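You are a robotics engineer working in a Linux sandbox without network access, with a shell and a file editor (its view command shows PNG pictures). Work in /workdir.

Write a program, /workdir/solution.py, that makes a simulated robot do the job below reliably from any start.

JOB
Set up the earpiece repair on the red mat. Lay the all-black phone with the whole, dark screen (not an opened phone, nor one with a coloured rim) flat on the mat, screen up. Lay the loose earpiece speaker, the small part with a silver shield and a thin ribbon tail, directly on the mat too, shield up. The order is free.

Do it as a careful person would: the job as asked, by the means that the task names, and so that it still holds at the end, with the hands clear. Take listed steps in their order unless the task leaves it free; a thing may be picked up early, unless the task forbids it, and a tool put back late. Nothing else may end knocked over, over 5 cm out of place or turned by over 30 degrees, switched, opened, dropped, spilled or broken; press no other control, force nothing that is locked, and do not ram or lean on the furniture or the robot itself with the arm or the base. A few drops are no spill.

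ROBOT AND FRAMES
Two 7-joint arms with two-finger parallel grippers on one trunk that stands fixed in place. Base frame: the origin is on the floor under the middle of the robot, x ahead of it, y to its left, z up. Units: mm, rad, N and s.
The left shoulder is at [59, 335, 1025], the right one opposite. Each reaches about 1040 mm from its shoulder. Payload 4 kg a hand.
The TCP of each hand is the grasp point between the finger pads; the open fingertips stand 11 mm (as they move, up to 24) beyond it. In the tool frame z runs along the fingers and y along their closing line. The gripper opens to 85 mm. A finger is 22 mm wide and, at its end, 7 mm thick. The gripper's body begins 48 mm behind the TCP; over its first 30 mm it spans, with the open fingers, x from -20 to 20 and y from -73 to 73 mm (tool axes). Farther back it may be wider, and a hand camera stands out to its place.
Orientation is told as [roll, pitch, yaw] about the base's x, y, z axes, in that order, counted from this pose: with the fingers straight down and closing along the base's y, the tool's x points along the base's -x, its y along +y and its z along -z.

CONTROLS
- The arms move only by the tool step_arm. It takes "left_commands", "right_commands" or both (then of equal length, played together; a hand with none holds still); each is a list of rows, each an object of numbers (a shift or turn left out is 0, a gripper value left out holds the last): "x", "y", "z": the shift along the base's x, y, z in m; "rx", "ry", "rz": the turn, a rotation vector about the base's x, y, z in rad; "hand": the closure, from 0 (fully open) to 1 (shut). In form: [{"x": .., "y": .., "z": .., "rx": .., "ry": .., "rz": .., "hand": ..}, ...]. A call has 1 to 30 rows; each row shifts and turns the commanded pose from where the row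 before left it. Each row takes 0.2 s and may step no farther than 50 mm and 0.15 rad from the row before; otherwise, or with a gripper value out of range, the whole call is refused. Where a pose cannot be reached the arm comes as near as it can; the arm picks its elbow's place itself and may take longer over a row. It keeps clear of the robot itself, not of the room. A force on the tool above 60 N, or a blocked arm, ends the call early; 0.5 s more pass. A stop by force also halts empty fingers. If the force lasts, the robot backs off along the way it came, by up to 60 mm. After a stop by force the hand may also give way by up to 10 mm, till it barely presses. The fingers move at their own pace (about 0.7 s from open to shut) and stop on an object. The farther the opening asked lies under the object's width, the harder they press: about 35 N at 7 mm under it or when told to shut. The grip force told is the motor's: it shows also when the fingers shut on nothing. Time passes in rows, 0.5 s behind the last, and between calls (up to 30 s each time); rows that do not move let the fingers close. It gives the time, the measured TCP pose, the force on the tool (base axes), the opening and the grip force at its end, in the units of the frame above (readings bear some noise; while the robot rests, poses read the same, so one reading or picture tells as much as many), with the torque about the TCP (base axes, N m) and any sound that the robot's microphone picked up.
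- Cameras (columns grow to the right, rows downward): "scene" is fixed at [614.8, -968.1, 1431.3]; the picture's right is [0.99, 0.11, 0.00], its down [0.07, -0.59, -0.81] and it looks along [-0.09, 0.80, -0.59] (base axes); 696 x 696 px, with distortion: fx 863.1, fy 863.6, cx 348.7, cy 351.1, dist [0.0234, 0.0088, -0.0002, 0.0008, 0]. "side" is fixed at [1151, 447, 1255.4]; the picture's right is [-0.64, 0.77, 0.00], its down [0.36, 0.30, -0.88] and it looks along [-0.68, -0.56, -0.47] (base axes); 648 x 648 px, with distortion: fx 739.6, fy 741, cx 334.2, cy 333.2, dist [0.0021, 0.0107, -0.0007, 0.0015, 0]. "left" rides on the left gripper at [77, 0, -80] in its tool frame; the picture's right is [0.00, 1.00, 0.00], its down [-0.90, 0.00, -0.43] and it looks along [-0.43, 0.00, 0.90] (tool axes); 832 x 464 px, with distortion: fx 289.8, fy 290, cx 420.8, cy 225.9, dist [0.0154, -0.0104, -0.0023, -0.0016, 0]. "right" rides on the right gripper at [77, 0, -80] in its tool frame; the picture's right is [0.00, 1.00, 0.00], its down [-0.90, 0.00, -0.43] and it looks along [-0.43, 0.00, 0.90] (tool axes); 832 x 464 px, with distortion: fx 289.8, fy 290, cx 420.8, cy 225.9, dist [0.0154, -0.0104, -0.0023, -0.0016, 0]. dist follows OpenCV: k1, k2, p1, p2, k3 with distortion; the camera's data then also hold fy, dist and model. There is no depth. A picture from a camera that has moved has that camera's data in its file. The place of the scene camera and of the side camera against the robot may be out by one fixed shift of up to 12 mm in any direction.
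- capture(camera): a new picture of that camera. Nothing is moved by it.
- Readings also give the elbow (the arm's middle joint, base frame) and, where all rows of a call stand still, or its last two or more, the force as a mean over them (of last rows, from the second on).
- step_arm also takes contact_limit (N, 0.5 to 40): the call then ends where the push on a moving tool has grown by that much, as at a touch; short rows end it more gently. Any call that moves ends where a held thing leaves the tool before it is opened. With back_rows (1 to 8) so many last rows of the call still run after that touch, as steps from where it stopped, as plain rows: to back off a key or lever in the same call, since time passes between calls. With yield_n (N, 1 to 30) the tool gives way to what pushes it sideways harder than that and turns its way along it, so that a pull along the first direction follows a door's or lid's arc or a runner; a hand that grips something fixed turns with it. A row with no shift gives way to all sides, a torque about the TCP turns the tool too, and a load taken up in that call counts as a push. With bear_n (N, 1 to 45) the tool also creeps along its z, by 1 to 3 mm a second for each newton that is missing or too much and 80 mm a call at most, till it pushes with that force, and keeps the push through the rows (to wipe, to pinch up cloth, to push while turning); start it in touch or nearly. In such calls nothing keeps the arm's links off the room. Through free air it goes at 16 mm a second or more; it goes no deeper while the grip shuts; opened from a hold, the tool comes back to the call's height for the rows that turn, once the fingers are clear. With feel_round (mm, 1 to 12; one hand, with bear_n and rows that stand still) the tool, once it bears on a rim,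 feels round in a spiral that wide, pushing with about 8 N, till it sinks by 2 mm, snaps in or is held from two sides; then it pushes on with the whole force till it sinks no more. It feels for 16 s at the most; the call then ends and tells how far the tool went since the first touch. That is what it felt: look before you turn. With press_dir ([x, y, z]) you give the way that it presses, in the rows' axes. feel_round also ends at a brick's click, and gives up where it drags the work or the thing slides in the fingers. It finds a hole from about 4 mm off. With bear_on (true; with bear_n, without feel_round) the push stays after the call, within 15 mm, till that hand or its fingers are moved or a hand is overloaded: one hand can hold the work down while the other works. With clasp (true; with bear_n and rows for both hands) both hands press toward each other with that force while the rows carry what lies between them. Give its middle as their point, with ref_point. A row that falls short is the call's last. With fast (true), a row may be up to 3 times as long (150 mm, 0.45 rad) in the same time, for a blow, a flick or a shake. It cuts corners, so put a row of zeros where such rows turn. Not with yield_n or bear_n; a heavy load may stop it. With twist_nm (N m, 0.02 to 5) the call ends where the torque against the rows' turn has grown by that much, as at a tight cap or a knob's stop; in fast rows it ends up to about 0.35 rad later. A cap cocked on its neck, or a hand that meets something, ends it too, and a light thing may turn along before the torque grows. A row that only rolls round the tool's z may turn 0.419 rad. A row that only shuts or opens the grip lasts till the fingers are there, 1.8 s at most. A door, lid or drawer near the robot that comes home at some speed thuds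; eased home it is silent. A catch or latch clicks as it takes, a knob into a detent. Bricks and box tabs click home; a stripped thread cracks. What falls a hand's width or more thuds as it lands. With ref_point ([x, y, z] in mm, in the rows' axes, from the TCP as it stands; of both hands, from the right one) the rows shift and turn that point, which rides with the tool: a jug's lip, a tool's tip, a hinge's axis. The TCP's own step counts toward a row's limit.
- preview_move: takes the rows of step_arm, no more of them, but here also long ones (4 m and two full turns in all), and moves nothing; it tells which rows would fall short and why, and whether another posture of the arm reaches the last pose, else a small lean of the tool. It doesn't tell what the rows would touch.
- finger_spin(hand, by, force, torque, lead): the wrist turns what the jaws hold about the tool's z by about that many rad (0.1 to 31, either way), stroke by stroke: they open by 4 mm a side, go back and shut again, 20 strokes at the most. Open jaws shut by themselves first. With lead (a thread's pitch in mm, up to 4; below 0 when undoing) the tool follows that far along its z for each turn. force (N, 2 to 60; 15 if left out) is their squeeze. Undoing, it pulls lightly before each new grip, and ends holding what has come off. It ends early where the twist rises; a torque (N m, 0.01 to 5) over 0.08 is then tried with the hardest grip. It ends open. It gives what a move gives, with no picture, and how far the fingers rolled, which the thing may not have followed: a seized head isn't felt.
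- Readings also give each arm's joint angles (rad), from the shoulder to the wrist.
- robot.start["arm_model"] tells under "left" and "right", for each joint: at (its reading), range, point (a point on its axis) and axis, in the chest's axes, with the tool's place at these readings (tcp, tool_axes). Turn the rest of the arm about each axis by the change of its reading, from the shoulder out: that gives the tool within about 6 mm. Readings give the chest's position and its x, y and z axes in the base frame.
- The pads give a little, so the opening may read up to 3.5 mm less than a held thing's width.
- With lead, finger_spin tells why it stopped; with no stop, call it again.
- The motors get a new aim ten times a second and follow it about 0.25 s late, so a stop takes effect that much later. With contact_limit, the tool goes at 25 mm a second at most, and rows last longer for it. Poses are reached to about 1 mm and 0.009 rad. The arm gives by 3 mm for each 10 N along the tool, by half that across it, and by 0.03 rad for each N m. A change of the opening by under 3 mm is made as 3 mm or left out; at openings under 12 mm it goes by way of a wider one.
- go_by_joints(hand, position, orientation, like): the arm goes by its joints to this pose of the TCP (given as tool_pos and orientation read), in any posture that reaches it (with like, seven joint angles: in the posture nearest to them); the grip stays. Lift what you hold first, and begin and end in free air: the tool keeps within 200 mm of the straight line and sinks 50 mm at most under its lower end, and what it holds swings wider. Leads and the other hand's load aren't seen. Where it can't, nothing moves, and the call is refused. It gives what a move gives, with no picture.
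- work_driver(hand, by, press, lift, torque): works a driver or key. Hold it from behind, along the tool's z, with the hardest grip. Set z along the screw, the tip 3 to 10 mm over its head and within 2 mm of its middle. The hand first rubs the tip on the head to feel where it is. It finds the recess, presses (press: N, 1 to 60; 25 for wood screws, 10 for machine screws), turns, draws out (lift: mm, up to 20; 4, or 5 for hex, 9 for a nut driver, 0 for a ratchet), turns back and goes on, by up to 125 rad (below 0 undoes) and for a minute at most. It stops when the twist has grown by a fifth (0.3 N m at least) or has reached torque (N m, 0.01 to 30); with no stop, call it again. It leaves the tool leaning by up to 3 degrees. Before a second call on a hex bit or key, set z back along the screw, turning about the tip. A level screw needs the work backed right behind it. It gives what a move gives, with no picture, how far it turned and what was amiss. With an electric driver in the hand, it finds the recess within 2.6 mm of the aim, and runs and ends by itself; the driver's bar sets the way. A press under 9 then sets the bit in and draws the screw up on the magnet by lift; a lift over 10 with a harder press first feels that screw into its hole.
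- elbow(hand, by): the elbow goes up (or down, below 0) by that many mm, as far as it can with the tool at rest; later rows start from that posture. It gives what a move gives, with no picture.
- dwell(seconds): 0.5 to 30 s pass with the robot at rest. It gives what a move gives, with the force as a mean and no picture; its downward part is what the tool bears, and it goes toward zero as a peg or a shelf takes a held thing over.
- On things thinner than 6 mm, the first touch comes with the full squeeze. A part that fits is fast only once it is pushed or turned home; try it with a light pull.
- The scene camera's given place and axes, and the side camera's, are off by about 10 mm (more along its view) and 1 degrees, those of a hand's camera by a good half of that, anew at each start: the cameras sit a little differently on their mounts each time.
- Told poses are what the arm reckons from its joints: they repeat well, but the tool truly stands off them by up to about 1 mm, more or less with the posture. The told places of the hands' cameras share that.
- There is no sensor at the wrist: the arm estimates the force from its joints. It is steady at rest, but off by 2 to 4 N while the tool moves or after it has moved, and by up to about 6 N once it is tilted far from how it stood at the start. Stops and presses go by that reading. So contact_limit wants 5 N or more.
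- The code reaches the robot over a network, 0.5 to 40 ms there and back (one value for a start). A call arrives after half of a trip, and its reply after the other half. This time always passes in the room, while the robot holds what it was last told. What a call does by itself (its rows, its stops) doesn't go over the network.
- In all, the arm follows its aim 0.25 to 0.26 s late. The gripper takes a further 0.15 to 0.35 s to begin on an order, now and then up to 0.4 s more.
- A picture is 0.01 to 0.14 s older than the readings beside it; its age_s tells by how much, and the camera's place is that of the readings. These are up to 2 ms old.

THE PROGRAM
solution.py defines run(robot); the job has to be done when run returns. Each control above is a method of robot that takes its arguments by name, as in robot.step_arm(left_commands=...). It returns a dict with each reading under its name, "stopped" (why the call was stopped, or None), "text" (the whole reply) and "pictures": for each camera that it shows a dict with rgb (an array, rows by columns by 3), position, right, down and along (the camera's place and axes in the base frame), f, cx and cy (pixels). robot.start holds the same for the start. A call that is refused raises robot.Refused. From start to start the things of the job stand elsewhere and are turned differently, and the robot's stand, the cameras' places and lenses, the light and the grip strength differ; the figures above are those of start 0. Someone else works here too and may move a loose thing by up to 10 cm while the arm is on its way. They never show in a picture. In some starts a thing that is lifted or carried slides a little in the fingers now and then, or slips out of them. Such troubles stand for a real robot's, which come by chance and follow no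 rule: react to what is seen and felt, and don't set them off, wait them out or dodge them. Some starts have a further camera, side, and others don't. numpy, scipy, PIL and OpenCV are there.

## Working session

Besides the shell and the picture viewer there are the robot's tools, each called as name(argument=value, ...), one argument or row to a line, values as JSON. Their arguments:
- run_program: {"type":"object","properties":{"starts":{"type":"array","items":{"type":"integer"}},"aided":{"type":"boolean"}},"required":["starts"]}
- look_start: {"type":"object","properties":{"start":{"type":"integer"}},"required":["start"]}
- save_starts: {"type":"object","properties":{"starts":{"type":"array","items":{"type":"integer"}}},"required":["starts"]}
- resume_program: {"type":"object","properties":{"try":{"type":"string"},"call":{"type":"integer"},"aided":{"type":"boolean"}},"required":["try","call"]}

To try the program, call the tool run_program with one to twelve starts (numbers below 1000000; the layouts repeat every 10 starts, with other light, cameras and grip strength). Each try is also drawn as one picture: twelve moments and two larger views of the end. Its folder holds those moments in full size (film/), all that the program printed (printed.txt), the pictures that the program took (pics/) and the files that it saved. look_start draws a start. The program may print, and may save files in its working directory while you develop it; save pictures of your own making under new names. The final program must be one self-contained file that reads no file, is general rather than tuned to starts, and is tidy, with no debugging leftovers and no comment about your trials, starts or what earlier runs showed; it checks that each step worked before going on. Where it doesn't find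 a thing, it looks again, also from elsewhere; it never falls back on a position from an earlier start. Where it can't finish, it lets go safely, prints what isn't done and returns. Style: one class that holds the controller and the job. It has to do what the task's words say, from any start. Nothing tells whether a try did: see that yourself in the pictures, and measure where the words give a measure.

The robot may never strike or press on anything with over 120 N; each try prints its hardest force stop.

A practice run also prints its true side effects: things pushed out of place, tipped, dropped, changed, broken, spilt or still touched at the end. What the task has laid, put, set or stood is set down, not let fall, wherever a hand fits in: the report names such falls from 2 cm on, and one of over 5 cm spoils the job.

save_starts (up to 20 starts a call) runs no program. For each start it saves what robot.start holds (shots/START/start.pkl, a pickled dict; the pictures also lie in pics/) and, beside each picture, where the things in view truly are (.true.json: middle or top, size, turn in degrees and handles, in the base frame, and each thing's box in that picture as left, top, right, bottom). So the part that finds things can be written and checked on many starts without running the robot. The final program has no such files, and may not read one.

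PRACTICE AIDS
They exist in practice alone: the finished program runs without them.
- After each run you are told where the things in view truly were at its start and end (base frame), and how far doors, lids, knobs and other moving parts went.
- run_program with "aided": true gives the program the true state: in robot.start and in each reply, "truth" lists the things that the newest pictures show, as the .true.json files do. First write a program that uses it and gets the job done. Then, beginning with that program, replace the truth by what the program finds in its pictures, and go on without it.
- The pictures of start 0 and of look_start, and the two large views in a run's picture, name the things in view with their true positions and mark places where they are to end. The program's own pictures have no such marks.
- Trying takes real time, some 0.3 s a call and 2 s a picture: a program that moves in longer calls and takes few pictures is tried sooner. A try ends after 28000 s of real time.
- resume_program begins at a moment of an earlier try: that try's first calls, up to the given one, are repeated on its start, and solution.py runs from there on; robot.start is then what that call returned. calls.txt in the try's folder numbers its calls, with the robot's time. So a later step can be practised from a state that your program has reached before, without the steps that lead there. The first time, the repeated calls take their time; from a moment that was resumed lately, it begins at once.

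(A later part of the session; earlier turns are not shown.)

View /tmp/a.png

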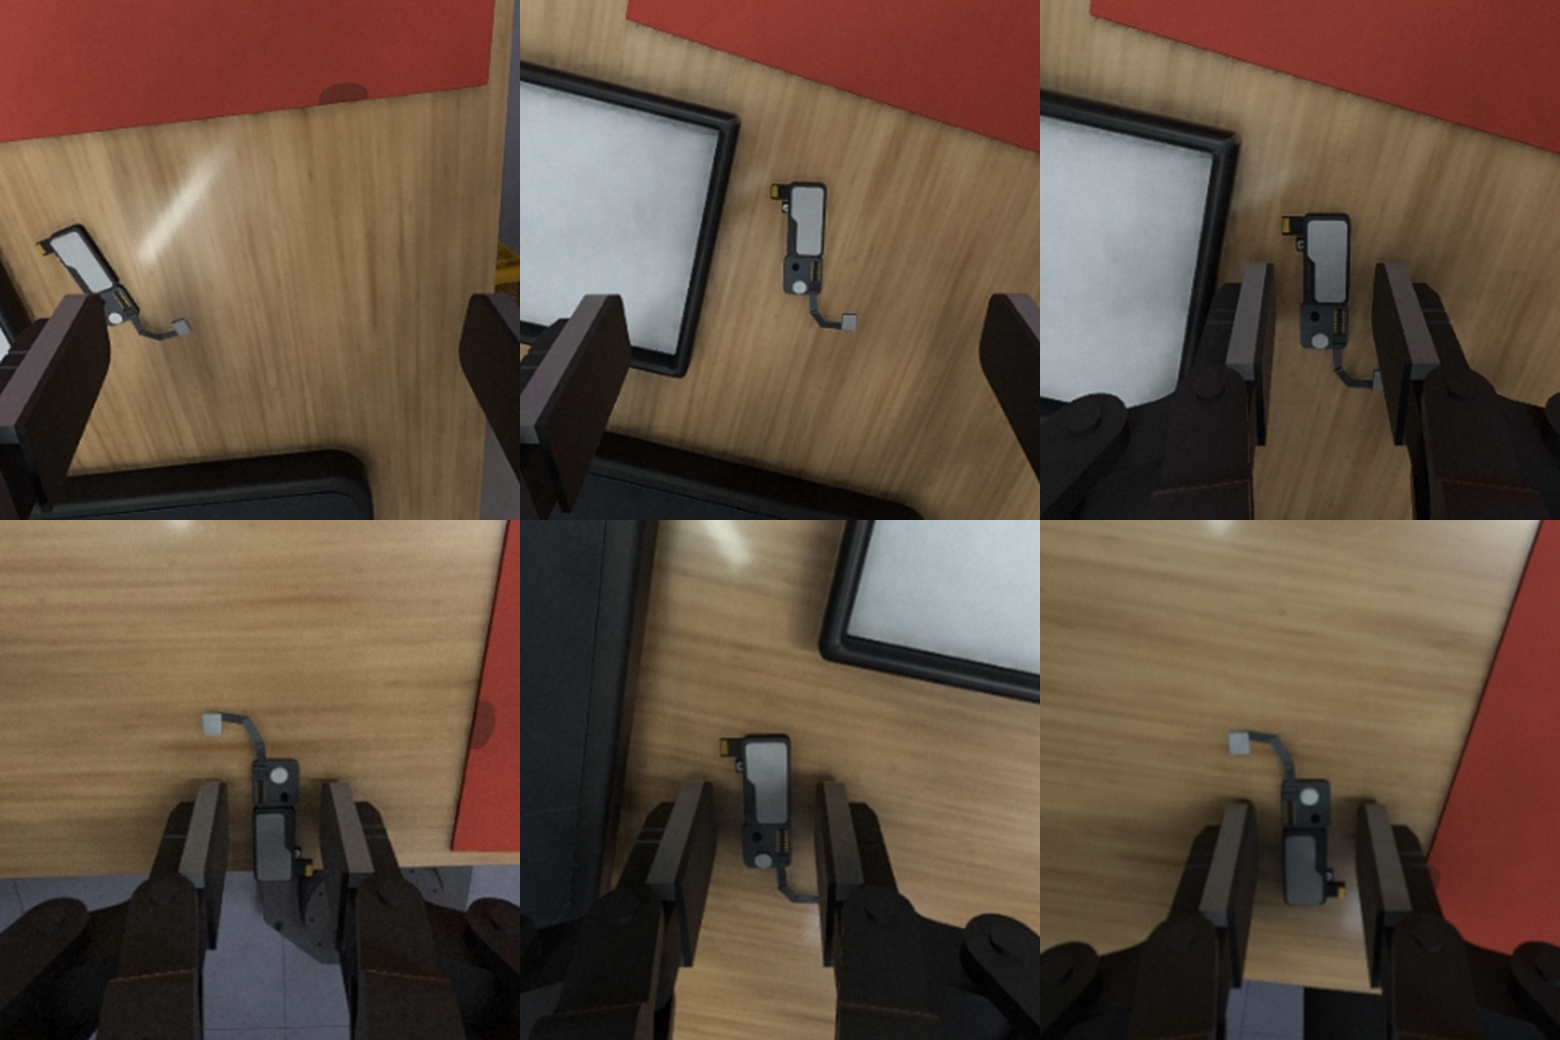

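```bash
cd /workdir && wc -l main.py tail.py && sed -n 1,420p main.py
```

```text
  803 main.py
   40 tail.py
  843 total
"""Lay the black phone and the loose earpiece speaker on the red mat.

Lengths are in mm, angles in rad, all in the base frame.

A hand pose is [x, y, z, heading, tilt, lean]. The heading is the compass
direction of the hand's camera side; the jaws close across it. Tilt swings the
fingers toward the heading and lean swings them to its left: both gain reach.

A thing (or the mat) is a record of its middle xy, the yaw of its long axis and
the height z of what it lies on.
"""
from types import SimpleNamespace as Record

import cv2
import numpy as np
from scipy.optimize import least_squares, minimize
from scipy.spatial.transform import Rotation

HANDS = {"right": -1, "left": 1}
FULL_OPEN = 85.0
FINGER_WIDTH, FINGER_THICKNESS = 22.0, 7.0
TIP_REACH = ([0, 12, 30, 50, 72, 78, 85], [24.0, 24.2, 23.7, 21.0, 15.5, 13.7, 11.0])  # by opening
TIP_CLEARANCE = 0.6   # of the shut fingertips over the bench
CARRY_HEIGHT = 18.0   # clears the trays, yet a slip is a harmless fall
TOUCH_FORCE = 6.0
MIN_SLACK = 6.0       # reach that is always kept in reserve
MAX_ROUNDS = 12

MAT = Record(size=(249.0, 194.0), height=2.0, radius=0.0)
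# grip: where the jaws close, in the thing's axes (the phone's middle is clear of its buttons).
PHONE = Record(name="phone", size=(147.0, 72.0), height=8.0, radius=10.0,
               grip=(0.0, 0.0), width=72.0, opening=FULL_OPEN, easy_tilt=0.35)
SPEAKER = Record(name="speaker", size=(53.0, 30.0), height=4.0, radius=0.0,
                 grip=(-4.5, -3.9), width=12.0, opening=26.0, easy_tilt=0.17)
# The speaker from above, shield up, in drawing order: (grey level, outline).
SPEAKER_PARTS = [
    (0.22, [(-26.2, 2.1), (-1.2, 2.1), (-1.2, -9.4), (-26.2, -9.4)]),
    (0.33, [(-1.2, 2.2), (12.3, 2.2), (12.3, -10.4), (-1.2, -10.4)]),
    (0.18, [(-24.7, -9.4), (-15.5, -9.4), (-15.5, -11.4), (-19.8, -11.4), (-19.8, -14.8), (-24.7, -14.8)]),
    (0.32, [(12.3, 0.5), (17.8, 0.6), (23.1, 3.9), (23.4, 9.6), (25.4, 9.6), (24.9, 2.8), (18.3, -1.3),
            (12.3, -1.4)]),
    (0.78, [(19.8, 9.6), (25.5, 9.6), (25.5, 14.6), (19.8, 14.6)]),
    (0.78, [(-25.5, 1.4), (-3.0, 1.4), (-3.0, -6.7), (-14.0, -6.7), (-15.7, -8.7), (-25.5, -8.7)]),
    (0.85, [(8.9 + 2.3 * np.cos(a), -5.2 + 2.3 * np.sin(a)) for a in np.arange(12) * np.pi / 6]),
    (0.08, [(2.0 + 1.1 * np.cos(a), -6.8 + 1.1 * np.sin(a)) for a in np.arange(12) * np.pi / 6]),
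]


def wrap(angle):
    return (angle + np.pi) % (2 * np.pi) - np.pi


def turned(points, angle):
    """Points of the plane, turned about the origin."""
    c, s = np.cos(angle), np.sin(angle)
    return np.asarray(points, float) @ np.array([[c, s], [-s, c]])


def grid(half_x, half_y, step):
    """An array of points [row, column, xy] that is centred on the origin."""
    nx, ny = int(round(half_x / step)), int(round(half_y / step))
    return np.dstack(np.meshgrid(np.arange(-nx, nx + 1), np.arange(-ny, ny + 1))) * float(step)


def outside(points, xy, yaw, size, radius=0.0):
    """Signed distance of points from a rounded rectangle; below 0 inside."""
    q = np.abs(turned(points - np.asarray(xy), -yaw)) - np.asarray(size) / 2 + radius
    return np.linalg.norm(np.maximum(q, 0), axis=-1) + np.minimum(q.max(axis=-1), 0) - radius


def tool_axes(pose):
    """The tool's axes, as columns, for one pose or an array of poses."""
    angles = np.asarray(pose)[..., [3, 5, 4]] * [1, 1, -1]
    return Rotation.from_euler("ZXY", angles).as_matrix() * [1, -1, -1]


def tip_depth(pose, opening):
    """How far the lowest fingertip corner lies under the TCP."""
    up = tool_axes(pose)[..., 2, :]
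    return (np.abs(up[..., 0]) * FINGER_WIDTH / 2 + np.abs(up[..., 1]) * (opening / 2 + FINGER_THICKNESS)
            - up[..., 2] * np.interp(opening, *TIP_REACH))


def raised(pose, by):
    return pose + [0, 0, by, 0, 0, 0]


def robust(errors, scale):
    """Errors, shrunk so that least squares on them ignores outliers (Cauchy loss)."""
    return scale * np.sign(errors) * np.sqrt(np.log1p((errors / scale) ** 2))


def correlation(a, b):
    a, b = a - a.mean(), b - b.mean()
    return float(a @ b / (np.linalg.norm(a) * np.linalg.norm(b) + 1e-9))


class Setback(Exception):
    """A step did not work; the job looks again and goes on."""


class EarpieceSetup:
    """The controller and the job."""

    def __init__(self, robot):
        self.robot = robot
        self.state = robot.start
        self.mounts = {}     # camera -> its measured shift and turn on the mount
        self.seen = {}       # name -> where the thing was last seen
        self.mat = None
        self.out = None      # the hand that is over the bench
        self.holding = None  # what that hand holds
        self.arms = {hand: self.measure_arm(hand) for hand in HANDS}

    # ------------------------------------------------------------------ job

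    def run(self):
        undone = [PHONE, SPEAKER]
        try:
            self.prepare()
            for _ in range(MAX_ROUNDS):
                try:
                    undone = self.inspect()
                    known = [kind for kind in undone if kind.name in self.seen]
                    if not known:
                        break
                    self.bring(known[0])
                except (Setback, self.robot.Refused) as trouble:
                    print(f"Trying again: {trouble}")
                    self.let_go()
            else:
                undone = self.inspect()
        except (Setback, self.robot.Refused) as trouble:
            print(f"Cannot go on: {trouble}")
        try:
            self.let_go()
            self.withdraw()
        except (Setback, self.robot.Refused) as trouble:
            print(f"The hands could not be drawn back: {trouble}")
        for kind in undone:
            print(f"Not done: the {kind.name} was not seen lying on the mat, face up.")
        if not undone:
            print("Done: the phone and the speaker lie on the mat.")

    def prepare(self):
        """Find the mat, turn both hands into their working posture and calibrate their cameras."""
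        self.find_mat()
        for hand in HANDS:
            self.unwind(hand)
        for hand in reversed(HANDS):
            self.calibrate(hand)

    def inspect(self):
        """Look for both things afresh; return those that do not lie on the mat yet."""
        overview = self.look_at(self.out or "right", self.mat.xy, 310)
        self.track_mat(overview)
        for kind in (PHONE, SPEAKER):
            self.search(kind, overview)
        return [kind for kind in (PHONE, SPEAKER) if not self.is_laid(kind)]

    def is_laid(self, kind):
        thing = self.seen.get(kind.name)
        if thing is None:
            return False
        area = thing.xy + turned(self.footprint(kind), thing.yaw)
        apart = kind is PHONE or self.gap_to_other(kind, area) > 0
        return apart and self.mat_margin(area) > 5

    def bring(self, kind):
        """Take one thing by its sides and set it down on the mat."""
        hand, plan = self.line_up(kind)
        self.straddle(hand, kind, plan.grip)
        if plan.place is None:
            self.draw_nearer(hand, kind)
            return
        self.grasp(hand, kind)
        self.carry(hand, kind, plan)
        self.let_go()

    def line_up(self, kind):
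        """Come down over the thing, looking, until it is seen to lie where the grip was planned."""
        hand, plan = self.plan(kind)
        for height in (70, 30, 30, 30, 30, 30):
            before = self.seen[kind.name]
            self.travel(hand, self.pulled_in(hand, raised(plan.grip, height)))
            view = self.look(hand)
            thing = self.locate(kind, view, before.xy, 130)
            if thing is None:
                raise Setback(f"the {kind.name} is not where it was")
            self.seen[kind.name] = thing
            same_hand, (hand, plan) = hand, self.plan(kind, hand)
            if height <= 30 and hand == same_hand and np.linalg.norm(thing.xy - before.xy) < 5:
                return hand, plan
        raise Setback(f"the {kind.name} does not lie still")

    def straddle(self, hand, kind, grip):
        """Lower the open fingers beside the thing till they touch, and check that it is between them."""
        above = self.pulled_in(hand, raised(grip, 22))
        self.travel(hand, above, opening=kind.opening)
        self.move(hand, above, step=5)
        if not self.touch_down(hand, raised(grip, -14)):
            raise Setback(f"no bench was felt beside the {kind.name}")
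        touch = self.pose(hand)
        stroke = tip_depth(touch, kind.width) - tip_depth(touch, kind.opening)
        self.move(hand, raised(np.r_[grip[:2], touch[2], grip[3:]], stroke + TIP_CLEARANCE), step=3)
        before = self.seen[kind.name]
        thing = self.locate(kind, self.look(hand), before.xy, 15)
        if thing is None or np.linalg.norm(thing.xy - before.xy) > 5 or abs(np.sin(thing.yaw - before.yaw)) > 0.12:
            raise Setback(f"the {kind.name} is not squarely between the fingers")

    def draw_nearer(self, hand, kind):
        """Slide a thing that is too far off for a level grip toward the robot, with the farther finger."""
        pose = self.pose(hand)
        across = turned([0, -np.sign(pose[5])], pose[3])
        self.move(hand, pose + np.r_[60 * across, 0, 0, 0, 0], step=4, contact=15)
        self.move(hand, self.pose(hand) - np.r_[4 * across, 0, 0, 0, 0], step=4)
        self.seen[kind.name].xy = self.seen[kind.name].xy + 54 * across
        self.let_go()

    def grasp(self, hand, kind):
        self.set_jaws(hand, kind.width - 8)
        self.holding = kind
        self.check_hold(hand)

    def check_hold(self, hand):
        kind, width = self.holding, self.state[hand + "_width"]
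        if not kind.width - 4.5 < width < kind.width + 4:
            self.holding = None if width < kind.width else kind
            raise Setback(f"the jaws, {width:.0f} mm apart, do not hold the {kind.name}")

    def carry(self, hand, kind, plan):
        """Carry the held thing low over the bench, to just above its place on the mat."""
        start = self.pose(hand)
        place = raised(plan.place, start[2] - plan.grip[2])
        level = max(start[2], place[2] - MAT.height) + CARRY_HEIGHT
        try:
            for pose, step in ((start, 5), (place, 12)):
                self.move(hand, np.r_[pose[:2], level, pose[3:]], step=step)
                self.check_hold(hand)
        finally:
            shift = self.pose(hand) - start
            thing = self.seen[kind.name]
            thing.xy = start[:2] + shift[:2] + turned(thing.xy - start[:2], shift[3])
            thing.yaw += shift[3]

    def let_go(self):
        """Set down whatever is held, open the jaws and lift the hand clear."""
        hand = self.out
        if hand is None:
            return
        if self.holding is not None:
            kind, pose = self.holding, self.pose(hand)
            pose[2] = self.mat.z + tip_depth(pose, kind.width) - 10
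            if not self.touch_down(hand, pose):
                print(f"No support was felt under the {kind.name}.")
            self.holding = None
            self.set_jaws(hand, kind.opening)
        pose = self.pose(hand)
        if pose[2] < self.mat.z + 70:
            self.move(hand, np.r_[pose[:2], pose[2] + 15, pose[3:]], step=5)
            self.move(hand, self.pulled_in(hand, np.r_[pose[:2], self.mat.z + 90, pose[3:]]), step=20)

    # ------------------------------------------------------------- planning

    def plan(self, kind, in_use=None):
        """The better hand with its grip and place poses; without a place, the thing is to be drawn nearer."""
        plans = [(cost - (hand == in_use), hand, plan)
                 for hand in HANDS for cost, plan in self.plans_for(hand, kind)]
        if not plans:
            raise Setback(f"the {kind.name} is out of reach")
        return min(plans, key=lambda entry: entry[0])[1:]

    def plans_for(self, hand, kind):
        thing = self.seen[kind.name]
        spots = self.free_spots(kind)
        for heading in wrap(thing.yaw + np.array([0, np.pi])):
            for tilt in np.radians(np.arange(0, 33, 4)):
                grips = self.grips(kind, heading, tilt)
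                uneven = kind.width * np.abs(np.sin(grips[:, 5])) / kind.height
                costs = (self.strain(hand, grips) + (tilt / kind.easy_tilt) ** 2
                         + (uneven / 0.25) ** 2 + (grips[:, 5] / 0.1) ** 2)
                level = np.where(uneven < 0.5, costs, np.inf)
                if np.isfinite(level.min()):
                    grip = grips[np.argmin(level)]
                    cost, place = self.best_place(hand, thing, grip, spots)
                    if np.isfinite(cost):
                        yield level.min() + cost, Record(grip=grip, place=place)
                elif np.isfinite(costs.min()):
                    hook = np.where(np.abs(grips[:, 5]) > 0.2, costs, np.inf)
                    if np.isfinite(hook.min()):
                        yield 1000 + hook.min(), Record(grip=grips[np.argmin(hook)], place=None)

    def grips(self, kind, heading, tilt):
        """Grip poses, one for each lean, whose fingertips meet the thing's sides at its grip point."""
        thing = self.seen[kind.name]
        leans = np.radians(np.arange(-30, 30.1, 0.5))
        poses = np.zeros((len(leans), 6))
        poses[:, 3], poses[:, 4], poses[:, 5] = heading, tilt, leans
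        in_touch = min(FINGER_WIDTH, (kind.height - TIP_CLEARANCE) / max(np.tan(tilt), 1e-3))
        toward_low_corner = min((FINGER_WIDTH - in_touch) / 2 + in_touch * tilt / 2, FINGER_WIDTH / 2 - 3)
        pad = [-toward_low_corner, 0, np.interp(kind.width, *TIP_REACH) - kind.height / 3]
        poses[:, :2] = thing.xy + turned(kind.grip, thing.yaw) - (tool_axes(poses) @ pad)[:, :2]
        poses[:, 2] = thing.z + tip_depth(poses, kind.width) + TIP_CLEARANCE
        return poses

    def free_spots(self, kind):
        """For each way of lying square to the mat: the middles where the thing fits, and their costs."""
        thing = self.seen[kind.name]
        fingers = kind.grip + grid(FINGER_WIDTH / 2, kind.opening / 2 + FINGER_THICKNESS, 5).reshape(-1, 2)
        footprint = self.footprint(kind)
        middles = self.mat.xy + turned(grid(90, 60, 7.5).reshape(-1, 2), self.mat.yaw)
        spots = []
        for yaw in self.mat.yaw + np.arange(4) * np.pi / 2:
            margin = self.mat_margin(middles[:, None] + turned(footprint, yaw))
            gap = self.gap_to_other(kind, middles[:, None] + turned(np.r_[footprint, fingers], yaw))
            cost = ((np.maximum(40 - margin, 0) / 15) ** 2 + (np.maximum(35 - gap, 0) / 12) ** 2
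                    + np.linalg.norm(middles - thing.xy, axis=1) / 40)
            fits = (margin > 12) & (gap > 5)
            spots.append((yaw, middles[fits], cost[fits]))
        return spots

    def best_place(self, hand, thing, grip, spots):
        best = (np.inf, None)
        for yaw, middles, costs in spots:
            if len(middles):
                turn = wrap(yaw - thing.yaw)
                poses = np.tile(grip + [0, 0, self.mat.z + MAT.height - thing.z, turn, 0, 0], (len(middles), 1))
                poses[:, :2] = middles + turned(grip[:2] - thing.xy, turn)
                total = costs + self.strain(hand, poses) + 0.3 * turn ** 2
                if total.min() < best[0]:
                    best = (total.min(), poses[np.argmin(total)])
        return best

    @staticmethod
    def footprint(kind):
        along, across = (np.linspace(-side / 2, side / 2, int(side / 15) + 2) for side in kind.size)
        return np.dstack(np.meshgrid(along, across)).reshape(-1, 2)

    def mat_margin(self, points):
        return -outside(points, self.mat.xy, self.mat.yaw, self.mat.size).max(axis=-1)

    def gap_to_other(self, kind, points):
        other_kind = SPEAKER if kind is PHONE else PHONE
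        other = self.seen.get(other_kind.name)
        if other is None:
            return np.full(points.shape[:-2], np.inf)
        return outside(points, other.xy, other.yaw, other_kind.size).min(axis=-1)

    # ----------------------------------------------------------------- arms

    def measure_arm(self, hand):
        model = self.state["arm_model"][hand]
        shoulder, elbow, wrist = np.array(model["point"])[[1, 3, 5]]
        return Record(shoulder=shoulder + self.state["chest position"],
                      reach=np.linalg.norm(elbow - shoulder) + np.linalg.norm(wrist - elbow),
                      tool=np.linalg.norm(model["tcp"] - wrist))

    def wrist(self, hand, pose):
        """The wrist's place, from the shoulder."""
        arm = self.arms[hand]
        return pose[..., :3] - arm.tool * tool_axes(pose)[..., 2] - arm.shoulder

    def bearing(self, hand, xy):
        offset = xy - self.arms[hand].shoulder[:2]
        return np.arctan2(offset[..., 1], offset[..., 0])

    def strain(self, hand, poses):
        """The cost of working at these poses: it grows toward the ends of the reach and of the wrist's roll."""
        slack = self.arms[hand].reach - np.linalg.norm(self.wrist(hand, raised(poses, CARRY_HEIGHT)), axis=-1)
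        roll = np.abs(poses[:, 3] - self.bearing(hand, poses[:, :2]))
        cost = (np.maximum(30 - slack, 0) / 10) ** 2 + (roll / 1.6) ** 4
        return np.where((slack > MIN_SLACK) & (roll < 2.3), cost, np.inf)

    def pulled_in(self, hand, pose, slack=MIN_SLACK):
        """The pose, drawn level toward the shoulder as far as it is out of reach."""
        wrist = self.wrist(hand, pose)
        limit = np.sqrt(max((self.arms[hand].reach - slack) ** 2 - wrist[2] ** 2, 0))
        excess = max(1 - limit / np.linalg.norm(wrist[:2]), 0)
        return pose - np.r_[excess * wrist[:2], 0, 0, 0, 0]

    def pose(self, hand):
        axes = Rotation.from_euler("xyz", self.state[hand + "_orientation"]).as_matrix() * [-1, -1, 1]
        heading, lean, tilt = Rotation.from_matrix(axes).as_euler("ZXY")
        return np.r_[self.state[hand + "_tool_pos"], heading, -tilt, lean]

    def rest_pose(self, hand):
        return np.array([500, HANDS[hand] * 400, self.mat.z + 220, 0, 0.1, 0])

    def unwind(self, hand):
        """Go by the joints to the rest pose, elbow up and with the wrist's roll in mid-range."""
        pose = self.rest_pose(hand)
        orientation = Rotation.from_matrix(tool_axes(pose) * [-1, 1, -1]).as_euler("xyz")
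        self.state = self.robot.go_by_joints(hand=hand, position=pose[:3].tolist(), orientation=orientation.tolist(),
                                             like=[0, 0.4, 0, 1.8, 0, 0.8, 0])
        if np.linalg.norm(self.pose(hand)[:3] - pose[:3]) > 20:
            raise Setback(f"the {hand} hand did not get to its rest pose")

    def withdraw(self):
        if self.out is not None:
            self.travel(self.out, self.rest_pose(self.out))
            self.out = None

    def travel(self, hand, goal, opening=FULL_OPEN):
        """Move an empty hand through free air, high enough over the bench on all but short ways."""
        if self.out != hand:
            self.withdraw()
            self.out = hand
        start = self.pose(hand)
        if np.linalg.norm(goal[:2] - start[:2]) > 40 or np.abs(goal[3:] - start[3:]).max() > 0.25:
            for pose in (start, goal):
                if pose[2] < self.mat.z + 85:
                    self.move(hand, self.pulled_in(hand, np.r_[pose[:2], self.mat.z + 100, pose[3:]]))
        self.move(hand, goal, opening=opening)

    def move(self, hand, goal, step=35.0, opening=None, contact=None):
        """Go straight to a pose, by step mm a row. With contact (N), return whether it ended at a touch."""
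        start = self.pose(hand)
        way = goal - start
        count = int(max(np.linalg.norm(way[:3]) / step, np.abs(way[3:]).sum() / min(0.12, step / 120))) + 1
        poses = np.array([start] + [self.pulled_in(hand, start + way * k / count, 2) for k in range(1, count + 1)])
```

```bash
cd /workdir && sed -n 420,900p main.py
```

```text
        poses = np.array([start] + [self.pulled_in(hand, start + way * k / count, 2) for k in range(1, count + 1)])
        axes = Rotation.from_matrix(tool_axes(poses))
        steps = np.c_[np.diff(poses[:, :3], axis=0) / 1000, (axes[1:] * axes[:-1].inv()).as_rotvec()]
        rows = [dict(zip(("x", "y", "z", "rx", "ry", "rz"), row)) for row in steps.tolist()]
        if opening is not None:
            rows[0]["hand"] = 1 - opening / FULL_OPEN
        limit = {} if contact is None else {"contact_limit": contact}
        for first in range(0, count, 30):
            self.state = self.robot.step_arm(**{hand + "_commands": rows[first:first + 30]}, **limit)
            if self.state["stopped"]:
                if contact is None:
                    raise Setback(self.state["stopped"])
                return True
        if contact is None and np.linalg.norm(self.pose(hand)[:3] - poses[-1, :3]) > 10:
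            raise Setback(f"the {hand} hand fell short of its goal")
        return False

    def touch_down(self, hand, lowest):
        """Sink slowly toward a pose; return whether something was touched on the way."""
        return self.move(hand, lowest, step=1.3, contact=TOUCH_FORCE)

    def set_jaws(self, hand, opening):
        self.state = self.robot.step_arm(**{hand + "_commands": [{"hand": 1 - opening / FULL_OPEN}, {}, {}]})

    # -------------------------------------------------------------- cameras

    def view_from(self, camera, picture):
        rgb = cv2.GaussianBlur(picture["rgb"].astype(np.float32), (0, 0), 0.6)
        red, green, blue = cv2.split(rgb)
        total = red + green + blue
        view = Record(camera=camera, position=np.array(picture["position"], float),
                      axes=np.c_[picture["right"], picture["down"], picture["along"]],
                      focal=np.array([picture["f"], picture.get("fy", picture["f"])]),
                      centre=np.array([picture["cx"], picture["cy"]]),
                      dist=np.array(picture.get("dist", np.zeros(5)), float),
                      rgb=rgb, grey=total / 3, warmth=(red - blue) / (total + 60), tool=None)
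        if camera in HANDS:
            view.tool, view.opening = self.pose(camera), self.state[camera + "_width"]
        return view

    def look(self, camera):
        self.state = self.robot.dwell(seconds=0.5)
        return self.view_from(camera, self.robot.capture(camera=camera)["pictures"][camera])

    def look_at(self, hand, xy, distance, heading=0.0, tilt=0.44, lean=0.0):
        """Take a picture with this spot of the bench a little above its middle, clear of the fingers."""
        pose = np.array([0, 0, 0, heading, tilt, lean])
        sight = np.array([77, 0, -80]) + distance * np.array([-0.29, 0, 0.96])
        pose[:3] = np.r_[xy, self.mat.z] - tool_axes(pose) @ sight
        self.travel(hand, self.pulled_in(hand, pose, 20))
        return self.look(hand)

    def eye(self, view, mount=None):
        """The camera's place and axes, corrected by its calibration."""
        if mount is None:
            mount = self.mounts.get(view.camera, np.zeros(6))
        return view.position + view.axes @ mount[:3], view.axes @ Rotation.from_rotvec(mount[3:]).as_matrix()

    def on_plane(self, view, rays, z, mount=None):
        """Where rays, given in the camera's axes, meet the level z."""
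        origin, axes = self.eye(view, mount)
        rays = rays @ axes.T
        return origin[:2] + rays[:, :2] * (z - origin[2]) / rays[:, 2:]

    def pixels(self, view, xy, z):
        """The pixels that show an array of points on the level z; -1 behind or far beside the camera."""
        origin, axes = self.eye(view)
        local = (xy - origin[:2]) @ axes[:2] + (z - origin[2]) * axes[2]
        x, y = np.moveaxis(local[..., :2] / np.maximum(local[..., 2:], 1), -1, 0)
        k1, k2, p1, p2, k3 = view.dist
        r2 = x * x + y * y
        radial = 1 + r2 * (k1 + r2 * (k2 + r2 * k3))
        bent = np.stack([x * radial + 2 * p1 * x * y + p2 * (r2 + 2 * x * x),
                         y * radial + 2 * p2 * x * y + p1 * (r2 + 2 * y * y)], axis=-1)
        return np.where(r2[..., None] < 3.5, bent * view.focal + view.centre, -1).astype(np.float32)

    def sample(self, view, xy, z):
        """Grey level and warmth of colour at an array of points on the level z."""
        pixels = self.pixels(view, xy, z)
        return [cv2.remap(image, pixels, None, cv2.INTER_LINEAR, borderMode=cv2.BORDER_REPLICATE)
                for image in (view.grey, view.warmth)]

    def visible(self, view, xy, z):
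        """Which points on the level z are in the picture and not behind the camera's own gripper."""
        pixels = self.pixels(view, xy, z)
        shown = ((pixels >= 0) & (pixels <= np.array(view.grey.shape[::-1]) - 1)).all(axis=-1)
        if view.tool is not None:
            axes = tool_axes(view.tool)
            lens = (self.eye(view)[0] - view.tool[:3]) @ axes
            rays = (xy - view.tool[:2]) @ axes[:2] + (z - view.tool[2]) * axes[2] - lens
            for face in (-FINGER_WIDTH / 2, FINGER_WIDTH / 2):
                share = (face - lens[0]) / np.minimum(rays[..., 0], -1e-6)
                across, along = np.abs(lens[1] + share * rays[..., 1]), lens[2] + share * rays[..., 2]
                finger = (along < np.interp(view.opening, *TIP_REACH) + 2) & (across > view.opening / 2 - 2)
                shown &= ~((share < 1) & (finger | (along < -40)))
        return shown

    @staticmethod
    def outline_rays(view, field, where):
        """Rays, in the camera's axes, to the points where a picture-sized field crosses zero."""
        points = []
        for values, mask, order in ((field, where, [0, 1]), (field.T, where.T, [1, 0])):
            before, after = values[:, :-1], values[:, 1:]
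            crossing = (before * after < 0) & mask[:, :-1]
            rows, columns = np.nonzero(crossing)
            points.append(np.c_[columns + before[crossing] / (before[crossing] - after[crossing]), rows][:, order])
        points = np.concatenate(points)
        if len(points) < 50:
            return None
        points = (points[::len(points) // 600 + 1] - view.centre) / view.focal
        rays = cv2.undistortPoints(points[:, None], np.eye(3), view.dist)[:, 0]
        return np.c_[rays, np.ones(len(rays))]

    # ------------------------------------------------------------------ mat

    def mat_outline(self, view):
        """Rays to the rim of the largest red patch, or None."""
        red, green, blue = cv2.split(view.rgb)
        redness = red - 2 * green + blue
        mask = (redness > 0.48 * view.grey) & (blue < 1.3 * green + 5) & (red > 1.5 * blue) & (red > 40)
        mask = cv2.morphologyEx(mask.astype(np.uint8), cv2.MORPH_OPEN, np.ones((5, 5)))
        contours = cv2.findContours(mask, cv2.RETR_EXTERNAL, cv2.CHAIN_APPROX_SIMPLE)[0]
        patch = max(contours, key=cv2.contourArea, default=None)
        if patch is None or cv2.contourArea(patch) < 1500:
            return None
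        inside = cv2.drawContours(np.zeros_like(mask), [patch], -1, 1, cv2.FILLED)
        rim = cv2.drawContours(np.zeros_like(mask), [patch], -1, 1, 5)
        return self.outline_rays(view, redness - np.median(redness[inside > 0]) / 2, rim > 0)

    def box_mat(self, view, rays, z):
        """The smallest rectangle round the mat's rim, if that lay on the level z."""
        xy, size, degrees = cv2.minAreaRect(self.on_plane(view, rays, z).astype(np.float32))
        return Record(xy=np.array(xy), z=z - MAT.height, size=np.sort(size)[::-1],
                      yaw=np.radians(degrees + 90 * (size[0] < size[1])))

    def fit_mat(self, outlines, guess, spread, scales, mount_spread=1e-3):
        """Fit the mat, and one camera's mount, to (view, rays) pairs.

        spread says how far the mat's x, y, z, yaw and sides may be from the guess.
        Returns the mat, the mount and the worst view's median error.
        """
        mount = self.mounts.get(outlines[0][0].camera, np.zeros(6)) if mount_spread > 1 else np.zeros(6)
        start = np.r_[guess.xy, guess.z, guess.yaw, guess.size, mount]
        spread = np.r_[spread, np.full(3, mount_spread), np.full(3, mount_spread / 400)]

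        def errors(x):
            return [outside(self.on_plane(view, rays, x[2] + MAT.height, x[6:] if mount_spread > 1 else None),
                            x[:2], x[3], x[4:6]) for view, rays in outlines]

        def residuals(change, scale):
            weighted = [robust(e, scale) * 6 / np.sqrt(len(e)) for e in errors(start + change * spread)]
            return np.concatenate(weighted + [change])

        change = np.zeros(12)
        for scale in scales:
            change = least_squares(residuals, change, args=(scale,), max_nfev=30).x
        x = start + change * spread
        return Record(xy=x[:2], z=x[2], yaw=x[3], size=x[4:6]), x[6:], max(np.median(np.abs(e)) for e in errors(x))

    def find_mat(self):
        """Place the mat roughly, by its size in the view that shows it best."""
        pictures = self.state["pictures"]
        for _ in range(3):
            guesses = []
            for camera, picture in pictures.items():
                view = self.view_from(camera, picture)
                rays = self.mat_outline(view)
                if rays is not None:
                    depth = 500 * np.sqrt(np.prod(MAT.size) / np.prod(self.box_mat(view, rays, view.position[2] - 500).size))
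                    guess = self.box_mat(view, rays, view.position[2] - depth)
                    if np.abs(guess.size / MAT.size - 1).max() < 0.08:
                        guesses.append(guess)
            if guesses:
                self.mat = max(guesses, key=lambda guess: guess.z)  # a partly hidden mat seems farther off
                return
            for hand, side in HANDS.items():
                self.state = self.robot.step_arm(**{hand + "_commands": [{"z": 0.025, "ry": -0.07}] * 3})
            pictures = {camera: self.robot.capture(camera=camera)["pictures"][camera] for camera in pictures}
        raise Setback("no camera shows the red mat")

    def calibrate(self, hand):
        """Measure how the hand's camera sits on its mount, and the mat with it, from five sides."""
        for _ in range(3):
            outlines = []
            bearing = self.bearing(hand, self.mat.xy)
            for distance, turn, tilt, lean in ((310, 0, 0.44, 0), (250, -0.9, 0.55, 0), (240, -1.1, 0.2, 0.35),
                                               (240, 1.1, 0.2, -0.35), (250, 0.9, 0.55, 0)):
                view = self.look_at(hand, self.mat.xy, distance, bearing + turn, tilt, lean)
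                rays = self.mat_outline(view)
                if rays is not None:
                    outlines.append((view, rays))
            if len(outlines) < 4:
                continue
            guess = self.box_mat(*outlines[0], self.mat.z + MAT.height)
            self.mat, self.mounts[hand], error = self.fit_mat(outlines, guess, [50, 50, 50, 0.3, 50, 50], (8, 2, 0.6), 4)
            if error < 0.8:
                return
        raise Setback(f"the {hand} hand's camera could not be calibrated on the mat")

    def track_mat(self, view):
        """Bring the mat's place up to date from one calibrated view."""
        rays = self.mat_outline(view)
        if rays is None:
            raise Setback("the mat is not where it was")
        guess = self.box_mat(view, rays, self.mat.z + MAT.height)
        guess.size = self.mat.size
        mat, _, error = self.fit_mat([(view, rays)], guess, [50, 50, 0.01, 0.3, 0.01, 0.01], (8, 2))
        if error < 2:
            self.mat.xy, self.mat.yaw = mat.xy, mat.yaw

    # --------------------------------------------------------------- things

    def search(self, kind, overview):
        """Find a thing in the overview, else from other sides and farther along the bench."""
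        last = self.seen.pop(kind.name, None)
        spots = [] if last is None else [(last.xy, 220, 0.0), (last.xy, 220, 0.7), (last.xy, 220, -0.7)]
        spots += [(self.mat.xy + [ahead, aside], 260, turn)
                  for ahead, turn in ((0, 0.0), (70, 0.5)) for aside in (220, -220, 0, 420, -420)]
        thing = self.locate(kind, overview, self.mat.xy, 420)
        for xy, distance, turn in spots:
            if thing is not None:
                break
            hand = "left" if xy[1] > 0 else "right"
            thing = self.locate(kind, self.look_at(hand, xy, distance, self.bearing(hand, xy) + turn), xy, 280)
        if thing is not None:
            self.seen[kind.name] = thing

    def locate(self, kind, view, around, radius):
        """The thing's place within radius of a spot, if the view shows it; else None."""
        find = self.find_phone if kind is PHONE else self.find_speaker
        fits = [fit for fit in find(view, around, radius) if fit and np.linalg.norm(fit.xy - around) < 1.5 * radius]
        return max(fits, key=lambda fit: fit.score, default=None)

    def best_matches(self, view, around, radius, z, step, yaws, score):
        """The best few (xy, yaw) for a pattern on the level z.

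        score(grey, warmth, shown, yaw) rates every point of a top view with step mm a pixel.
        """
        points = around + grid(radius, radius, step)
        shown = self.visible(view, points, z)
        if not shown.any():
            return []
        rows, columns = np.nonzero(shown)
        crop = np.s_[rows.min():rows.max() + 1, columns.min():columns.max() + 1]
        points, shown = points[crop], shown[crop].astype(np.float32)
        grey, warmth = self.sample(view, points, z)
        scores = np.array([score(grey, warmth, shown, yaw) for yaw in yaws])
        best, matches = scores.max(axis=0), []
        for _ in range(4):
            peak = np.unravel_index(np.argmax(best), best.shape)
            if best[peak] <= 0:
                break
            matches.append((points[peak], yaws[np.argmax(scores[:, peak[0], peak[1]])]))
            best[np.linalg.norm(points - points[peak], axis=-1) < 15 * step] = 0
        return matches

    @staticmethod
    def mean_under(image, mask):
        """For each place of a mask, the mean of the image under it."""
        return cv2.filter2D(image, -1, (mask / mask.sum()).astype(np.float32), borderType=cv2.BORDER_CONSTANT)

    def find_phone(self, view, around, radius):
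        """A colourless slab of the phone's size on the warm-coloured bench or mat, with a plain, dark face."""
        window = grid(96, 96, 2)

        def score(grey, warmth, shown, yaw):
            distance = outside(window, (0, 0), yaw, PHONE.size, PHONE.radius)
            warm = (np.clip(warmth, 0, 0.12) / 0.12 - 0.5) * shown
            return self.mean_under(warm, (distance > 2) & (distance < 10)) - self.mean_under(warm, distance < -2)

        z = self.mat.z + PHONE.height / 2
        matches = self.best_matches(view, around, radius + 95, z, 2, np.radians(np.arange(0, 180, 6)), score)
        return [self.fit_phone(view, xy, yaw) for xy, yaw in matches]

    def fit_phone(self, view, xy, yaw):
        """Fit the phone's rim to the edges near a guess; None unless shape and face are right."""
        size = np.array(PHONE.size)
        for reach in (10, 5, 3):
            rim, normals, offsets, sharp = self.trace_rim(view, xy, yaw, size, reach)
            if sharp.sum() < 25:
                return None
            # How far a shift, a turn and a change of size move each rim point outward.
            effect = np.c_[normals, (rim[:, 0] * normals[:, 1] - rim[:, 1] * normals[:, 0]) / 50, np.abs(normals) / 2]
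            change = least_squares(lambda c: np.r_[robust((effect @ c - offsets)[sharp], reach / 4), 0.2 * c[:3],
                                                   size + c[3:] - PHONE.size], np.zeros(5)).x
            xy, yaw, size = xy + turned(change[:2], yaw), yaw + change[2] / 50, size + change[3:]
        traced = sharp & (np.abs(effect @ change - offsets) < 1.2)
        ends, sides = ([np.sum(traced & (way * normals[:, axis] > 0.9)) for way in (-1, 1)] for axis in (0, 1))
        local = grid(84, 46, 1)
        distance = outside(local, (0, 0), 0, PHONE.size, PHONE.radius)
        points, top = xy + turned(local, yaw), self.mat.z + PHONE.height
        shown = self.visible(view, points, top)
        face, ring = shown & (distance < -4), shown & (distance > 4)
        if face.sum() < 4000 or ring.sum() < 500:
            return None
        grey, warmth = self.sample(view, points, top)
        tinted = np.mean(warmth[face] > np.median(warmth[face]) + 0.09)
        detail = np.abs(cv2.GaussianBlur(grey, (0, 0), 1) - cv2.GaussianBlur(grey, (0, 0), 2))
        dark, plain = np.mean(grey[face] < 0.55 * np.percentile(grey[ring], 75)), np.mean(detail[face] < 5)
        phone = Record(xy=xy, yaw=yaw, z=self.mat.z, score=traced.mean(), size=size, ends=ends, sides=sides, dark=dark, plain=plain, tinted=tinted)
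        self.note(view, phone)
        shaped = phone.score > 0.65 and max(ends) >= 8 and min(sides) >= 8 and np.abs(size - PHONE.size).max() < 5
        return phone if shaped and dark > 0.3 and plain > 0.72 and tinted < 0.05 else None

    def trace_rim(self, view, xy, yaw, size, reach):
        """Seek the edge across the phone's rim, all round where it shows.

        Returns the rim points and outward normals (in the phone's axes), how far out the edge lies, and if it is sharp.
        """
        corner = size / 2 - PHONE.radius
        along, across = np.linspace(-1, 1, 33) * corner[0], np.linspace(-1, 1, 15) * corner[1]
        rim = np.array([(u, way * size[1] / 2) for way in (-1, 1) for u in along]
                       + [(way * size[0] / 2, v) for way in (-1, 1) for v in across])
        normals = np.repeat([(0.0, -1.0), (0.0, 1.0), (-1.0, 0.0), (1.0, 0.0)], [33, 33, 15, 15], axis=0)
        steps = np.arange(-reach - 1, reach + 1.01, 0.25)
        points = xy + turned(rim[:, None] + normals[:, None] * steps[:, None], yaw)
        # A side that faces the camera ends at its foot, the others at their top.
        facing = np.sum((self.eye(view)[0][:2] - xy - turned(rim, yaw)) * turned(normals, yaw), axis=1) > 0
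        z = self.mat.z + np.where(facing, 1.0, PHONE.height)[:, None, None]
        shown = self.visible(view, points, z)[:, np.abs(steps) < 3].all(axis=1)
        grey, warmth = self.sample(view, points, z)
        strength = sum(np.maximum(profile[:, 8:] - profile[:, :-8], 0) for profile in (np.sqrt(grey) / 6, warmth / 0.15))
        peak = np.maximum(strength - 0.7 * strength.max(axis=1, keepdims=True), 0) + 1e-9
        peak *= np.abs(np.arange(peak.shape[1]) - np.argmax(strength, axis=1)[:, None]) <= 6
        offsets = peak @ steps[4:-4] / peak.sum(axis=1)
        return rim[shown], normals[shown], offsets[shown], strength.max(axis=1)[shown] > 0.4

    def note(self, view, thing):
        pass

    @staticmethod
    def draw_speaker(half_x, half_y, step, yaw=0.0):
        """The speaker's grey levels and its cover (0 to 1) on a grid, softened as in a picture."""
        rows, columns = grid(half_x, half_y, step).shape[:2]
        canvas = np.zeros((rows * 5, columns * 5, 2), np.float32)
        for level, outline in SPEAKER_PARTS:
            corners = turned(outline, yaw) * 5 / step + (np.array([columns, rows]) * 5 - 1) / 2
            cv2.fillPoly(canvas, [np.round(corners * 16).astype(np.int32)], (level, 1), shift=4)
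        light, cover = cv2.split(cv2.GaussianBlur(canvas, (0, 0), 3 / step)[2::5, 2::5])
        return light / np.maximum(cover, 1e-3), cover

    def find_speaker(self, view, around, radius):
        """The speaker's pattern of shield, housing and tail, which shows only with the shield up."""
        def score(grey, warmth, shown, yaw):
            light, cover = self.draw_speaker(32, 32, 1.25, yaw)
            body = cover > 0.7
            pattern = np.where(body, light - light[body].mean(), 0)
            spread = np.sqrt(np.maximum(self.mean_under(grey * grey, body) - self.mean_under(grey, body) ** 2, 0) + 200)
            match = cv2.filter2D(grey, -1, pattern / np.linalg.norm(pattern) / np.sqrt(body.sum())) / spread
            warm = np.clip(warmth, 0.02, 0.14) / 0.12
            halo = (cv2.dilate(cover, np.ones((9, 9))) > 0.5) & (cover < 0.2)
            contrast = cv2.filter2D(warm, -1, (halo / halo.sum() - body / body.sum()).astype(np.float32))
            return (match + contrast / 2) * shown

        z = self.mat.z + SPEAKER.height
        matches = self.best_matches(view, around, radius + 35, z, 1.25, np.radians(np.arange(0, 360, 12)), score)
        return [self.fit_speaker(view, xy, yaw) for xy, yaw in matches]

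    def fit_speaker(self, view, xy, yaw):
        local = grid(31, 20, 0.5)
        light, cover = self.draw_speaker(31, 20, 0.5)
        top = self.mat.z + SPEAKER.height
        shown = self.visible(view, xy + turned(local, yaw), top)
        body = shown & (cover > 0.8)
        near = shown & (cv2.dilate(cover, np.ones((13, 13))) > 0.5)
        if body.sum() < 0.7 * np.sum(cover > 0.8):
            return None

        def likeness(x):
            grey, warmth = self.sample(view, x[:2] + turned(local, x[2] / 20), top)
            return correlation(grey[body], light[body]), correlation(warmth[near], -cover[near])

        start = np.r_[xy, yaw * 20]
        x = minimize(lambda x: -sum(likeness(x)), start, method="Nelder-Mead",
                     options={"initial_simplex": np.r_[[start], start + np.eye(3)], "xatol": 0.1, "fatol": 0.01}).x
        pattern, shape = likeness(x)
        speaker = Record(xy=x[:2], yaw=x[2] / 20, z=self.mat.z, pattern=pattern, shape=shape,
                         score=max(0.3 * pattern + 0.7 * shape, pattern - 0.15))
        self.note(view, speaker)
        return speaker if speaker.score > 0.78 else None


def run(robot):
    EarpieceSetup(robot).run()
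```

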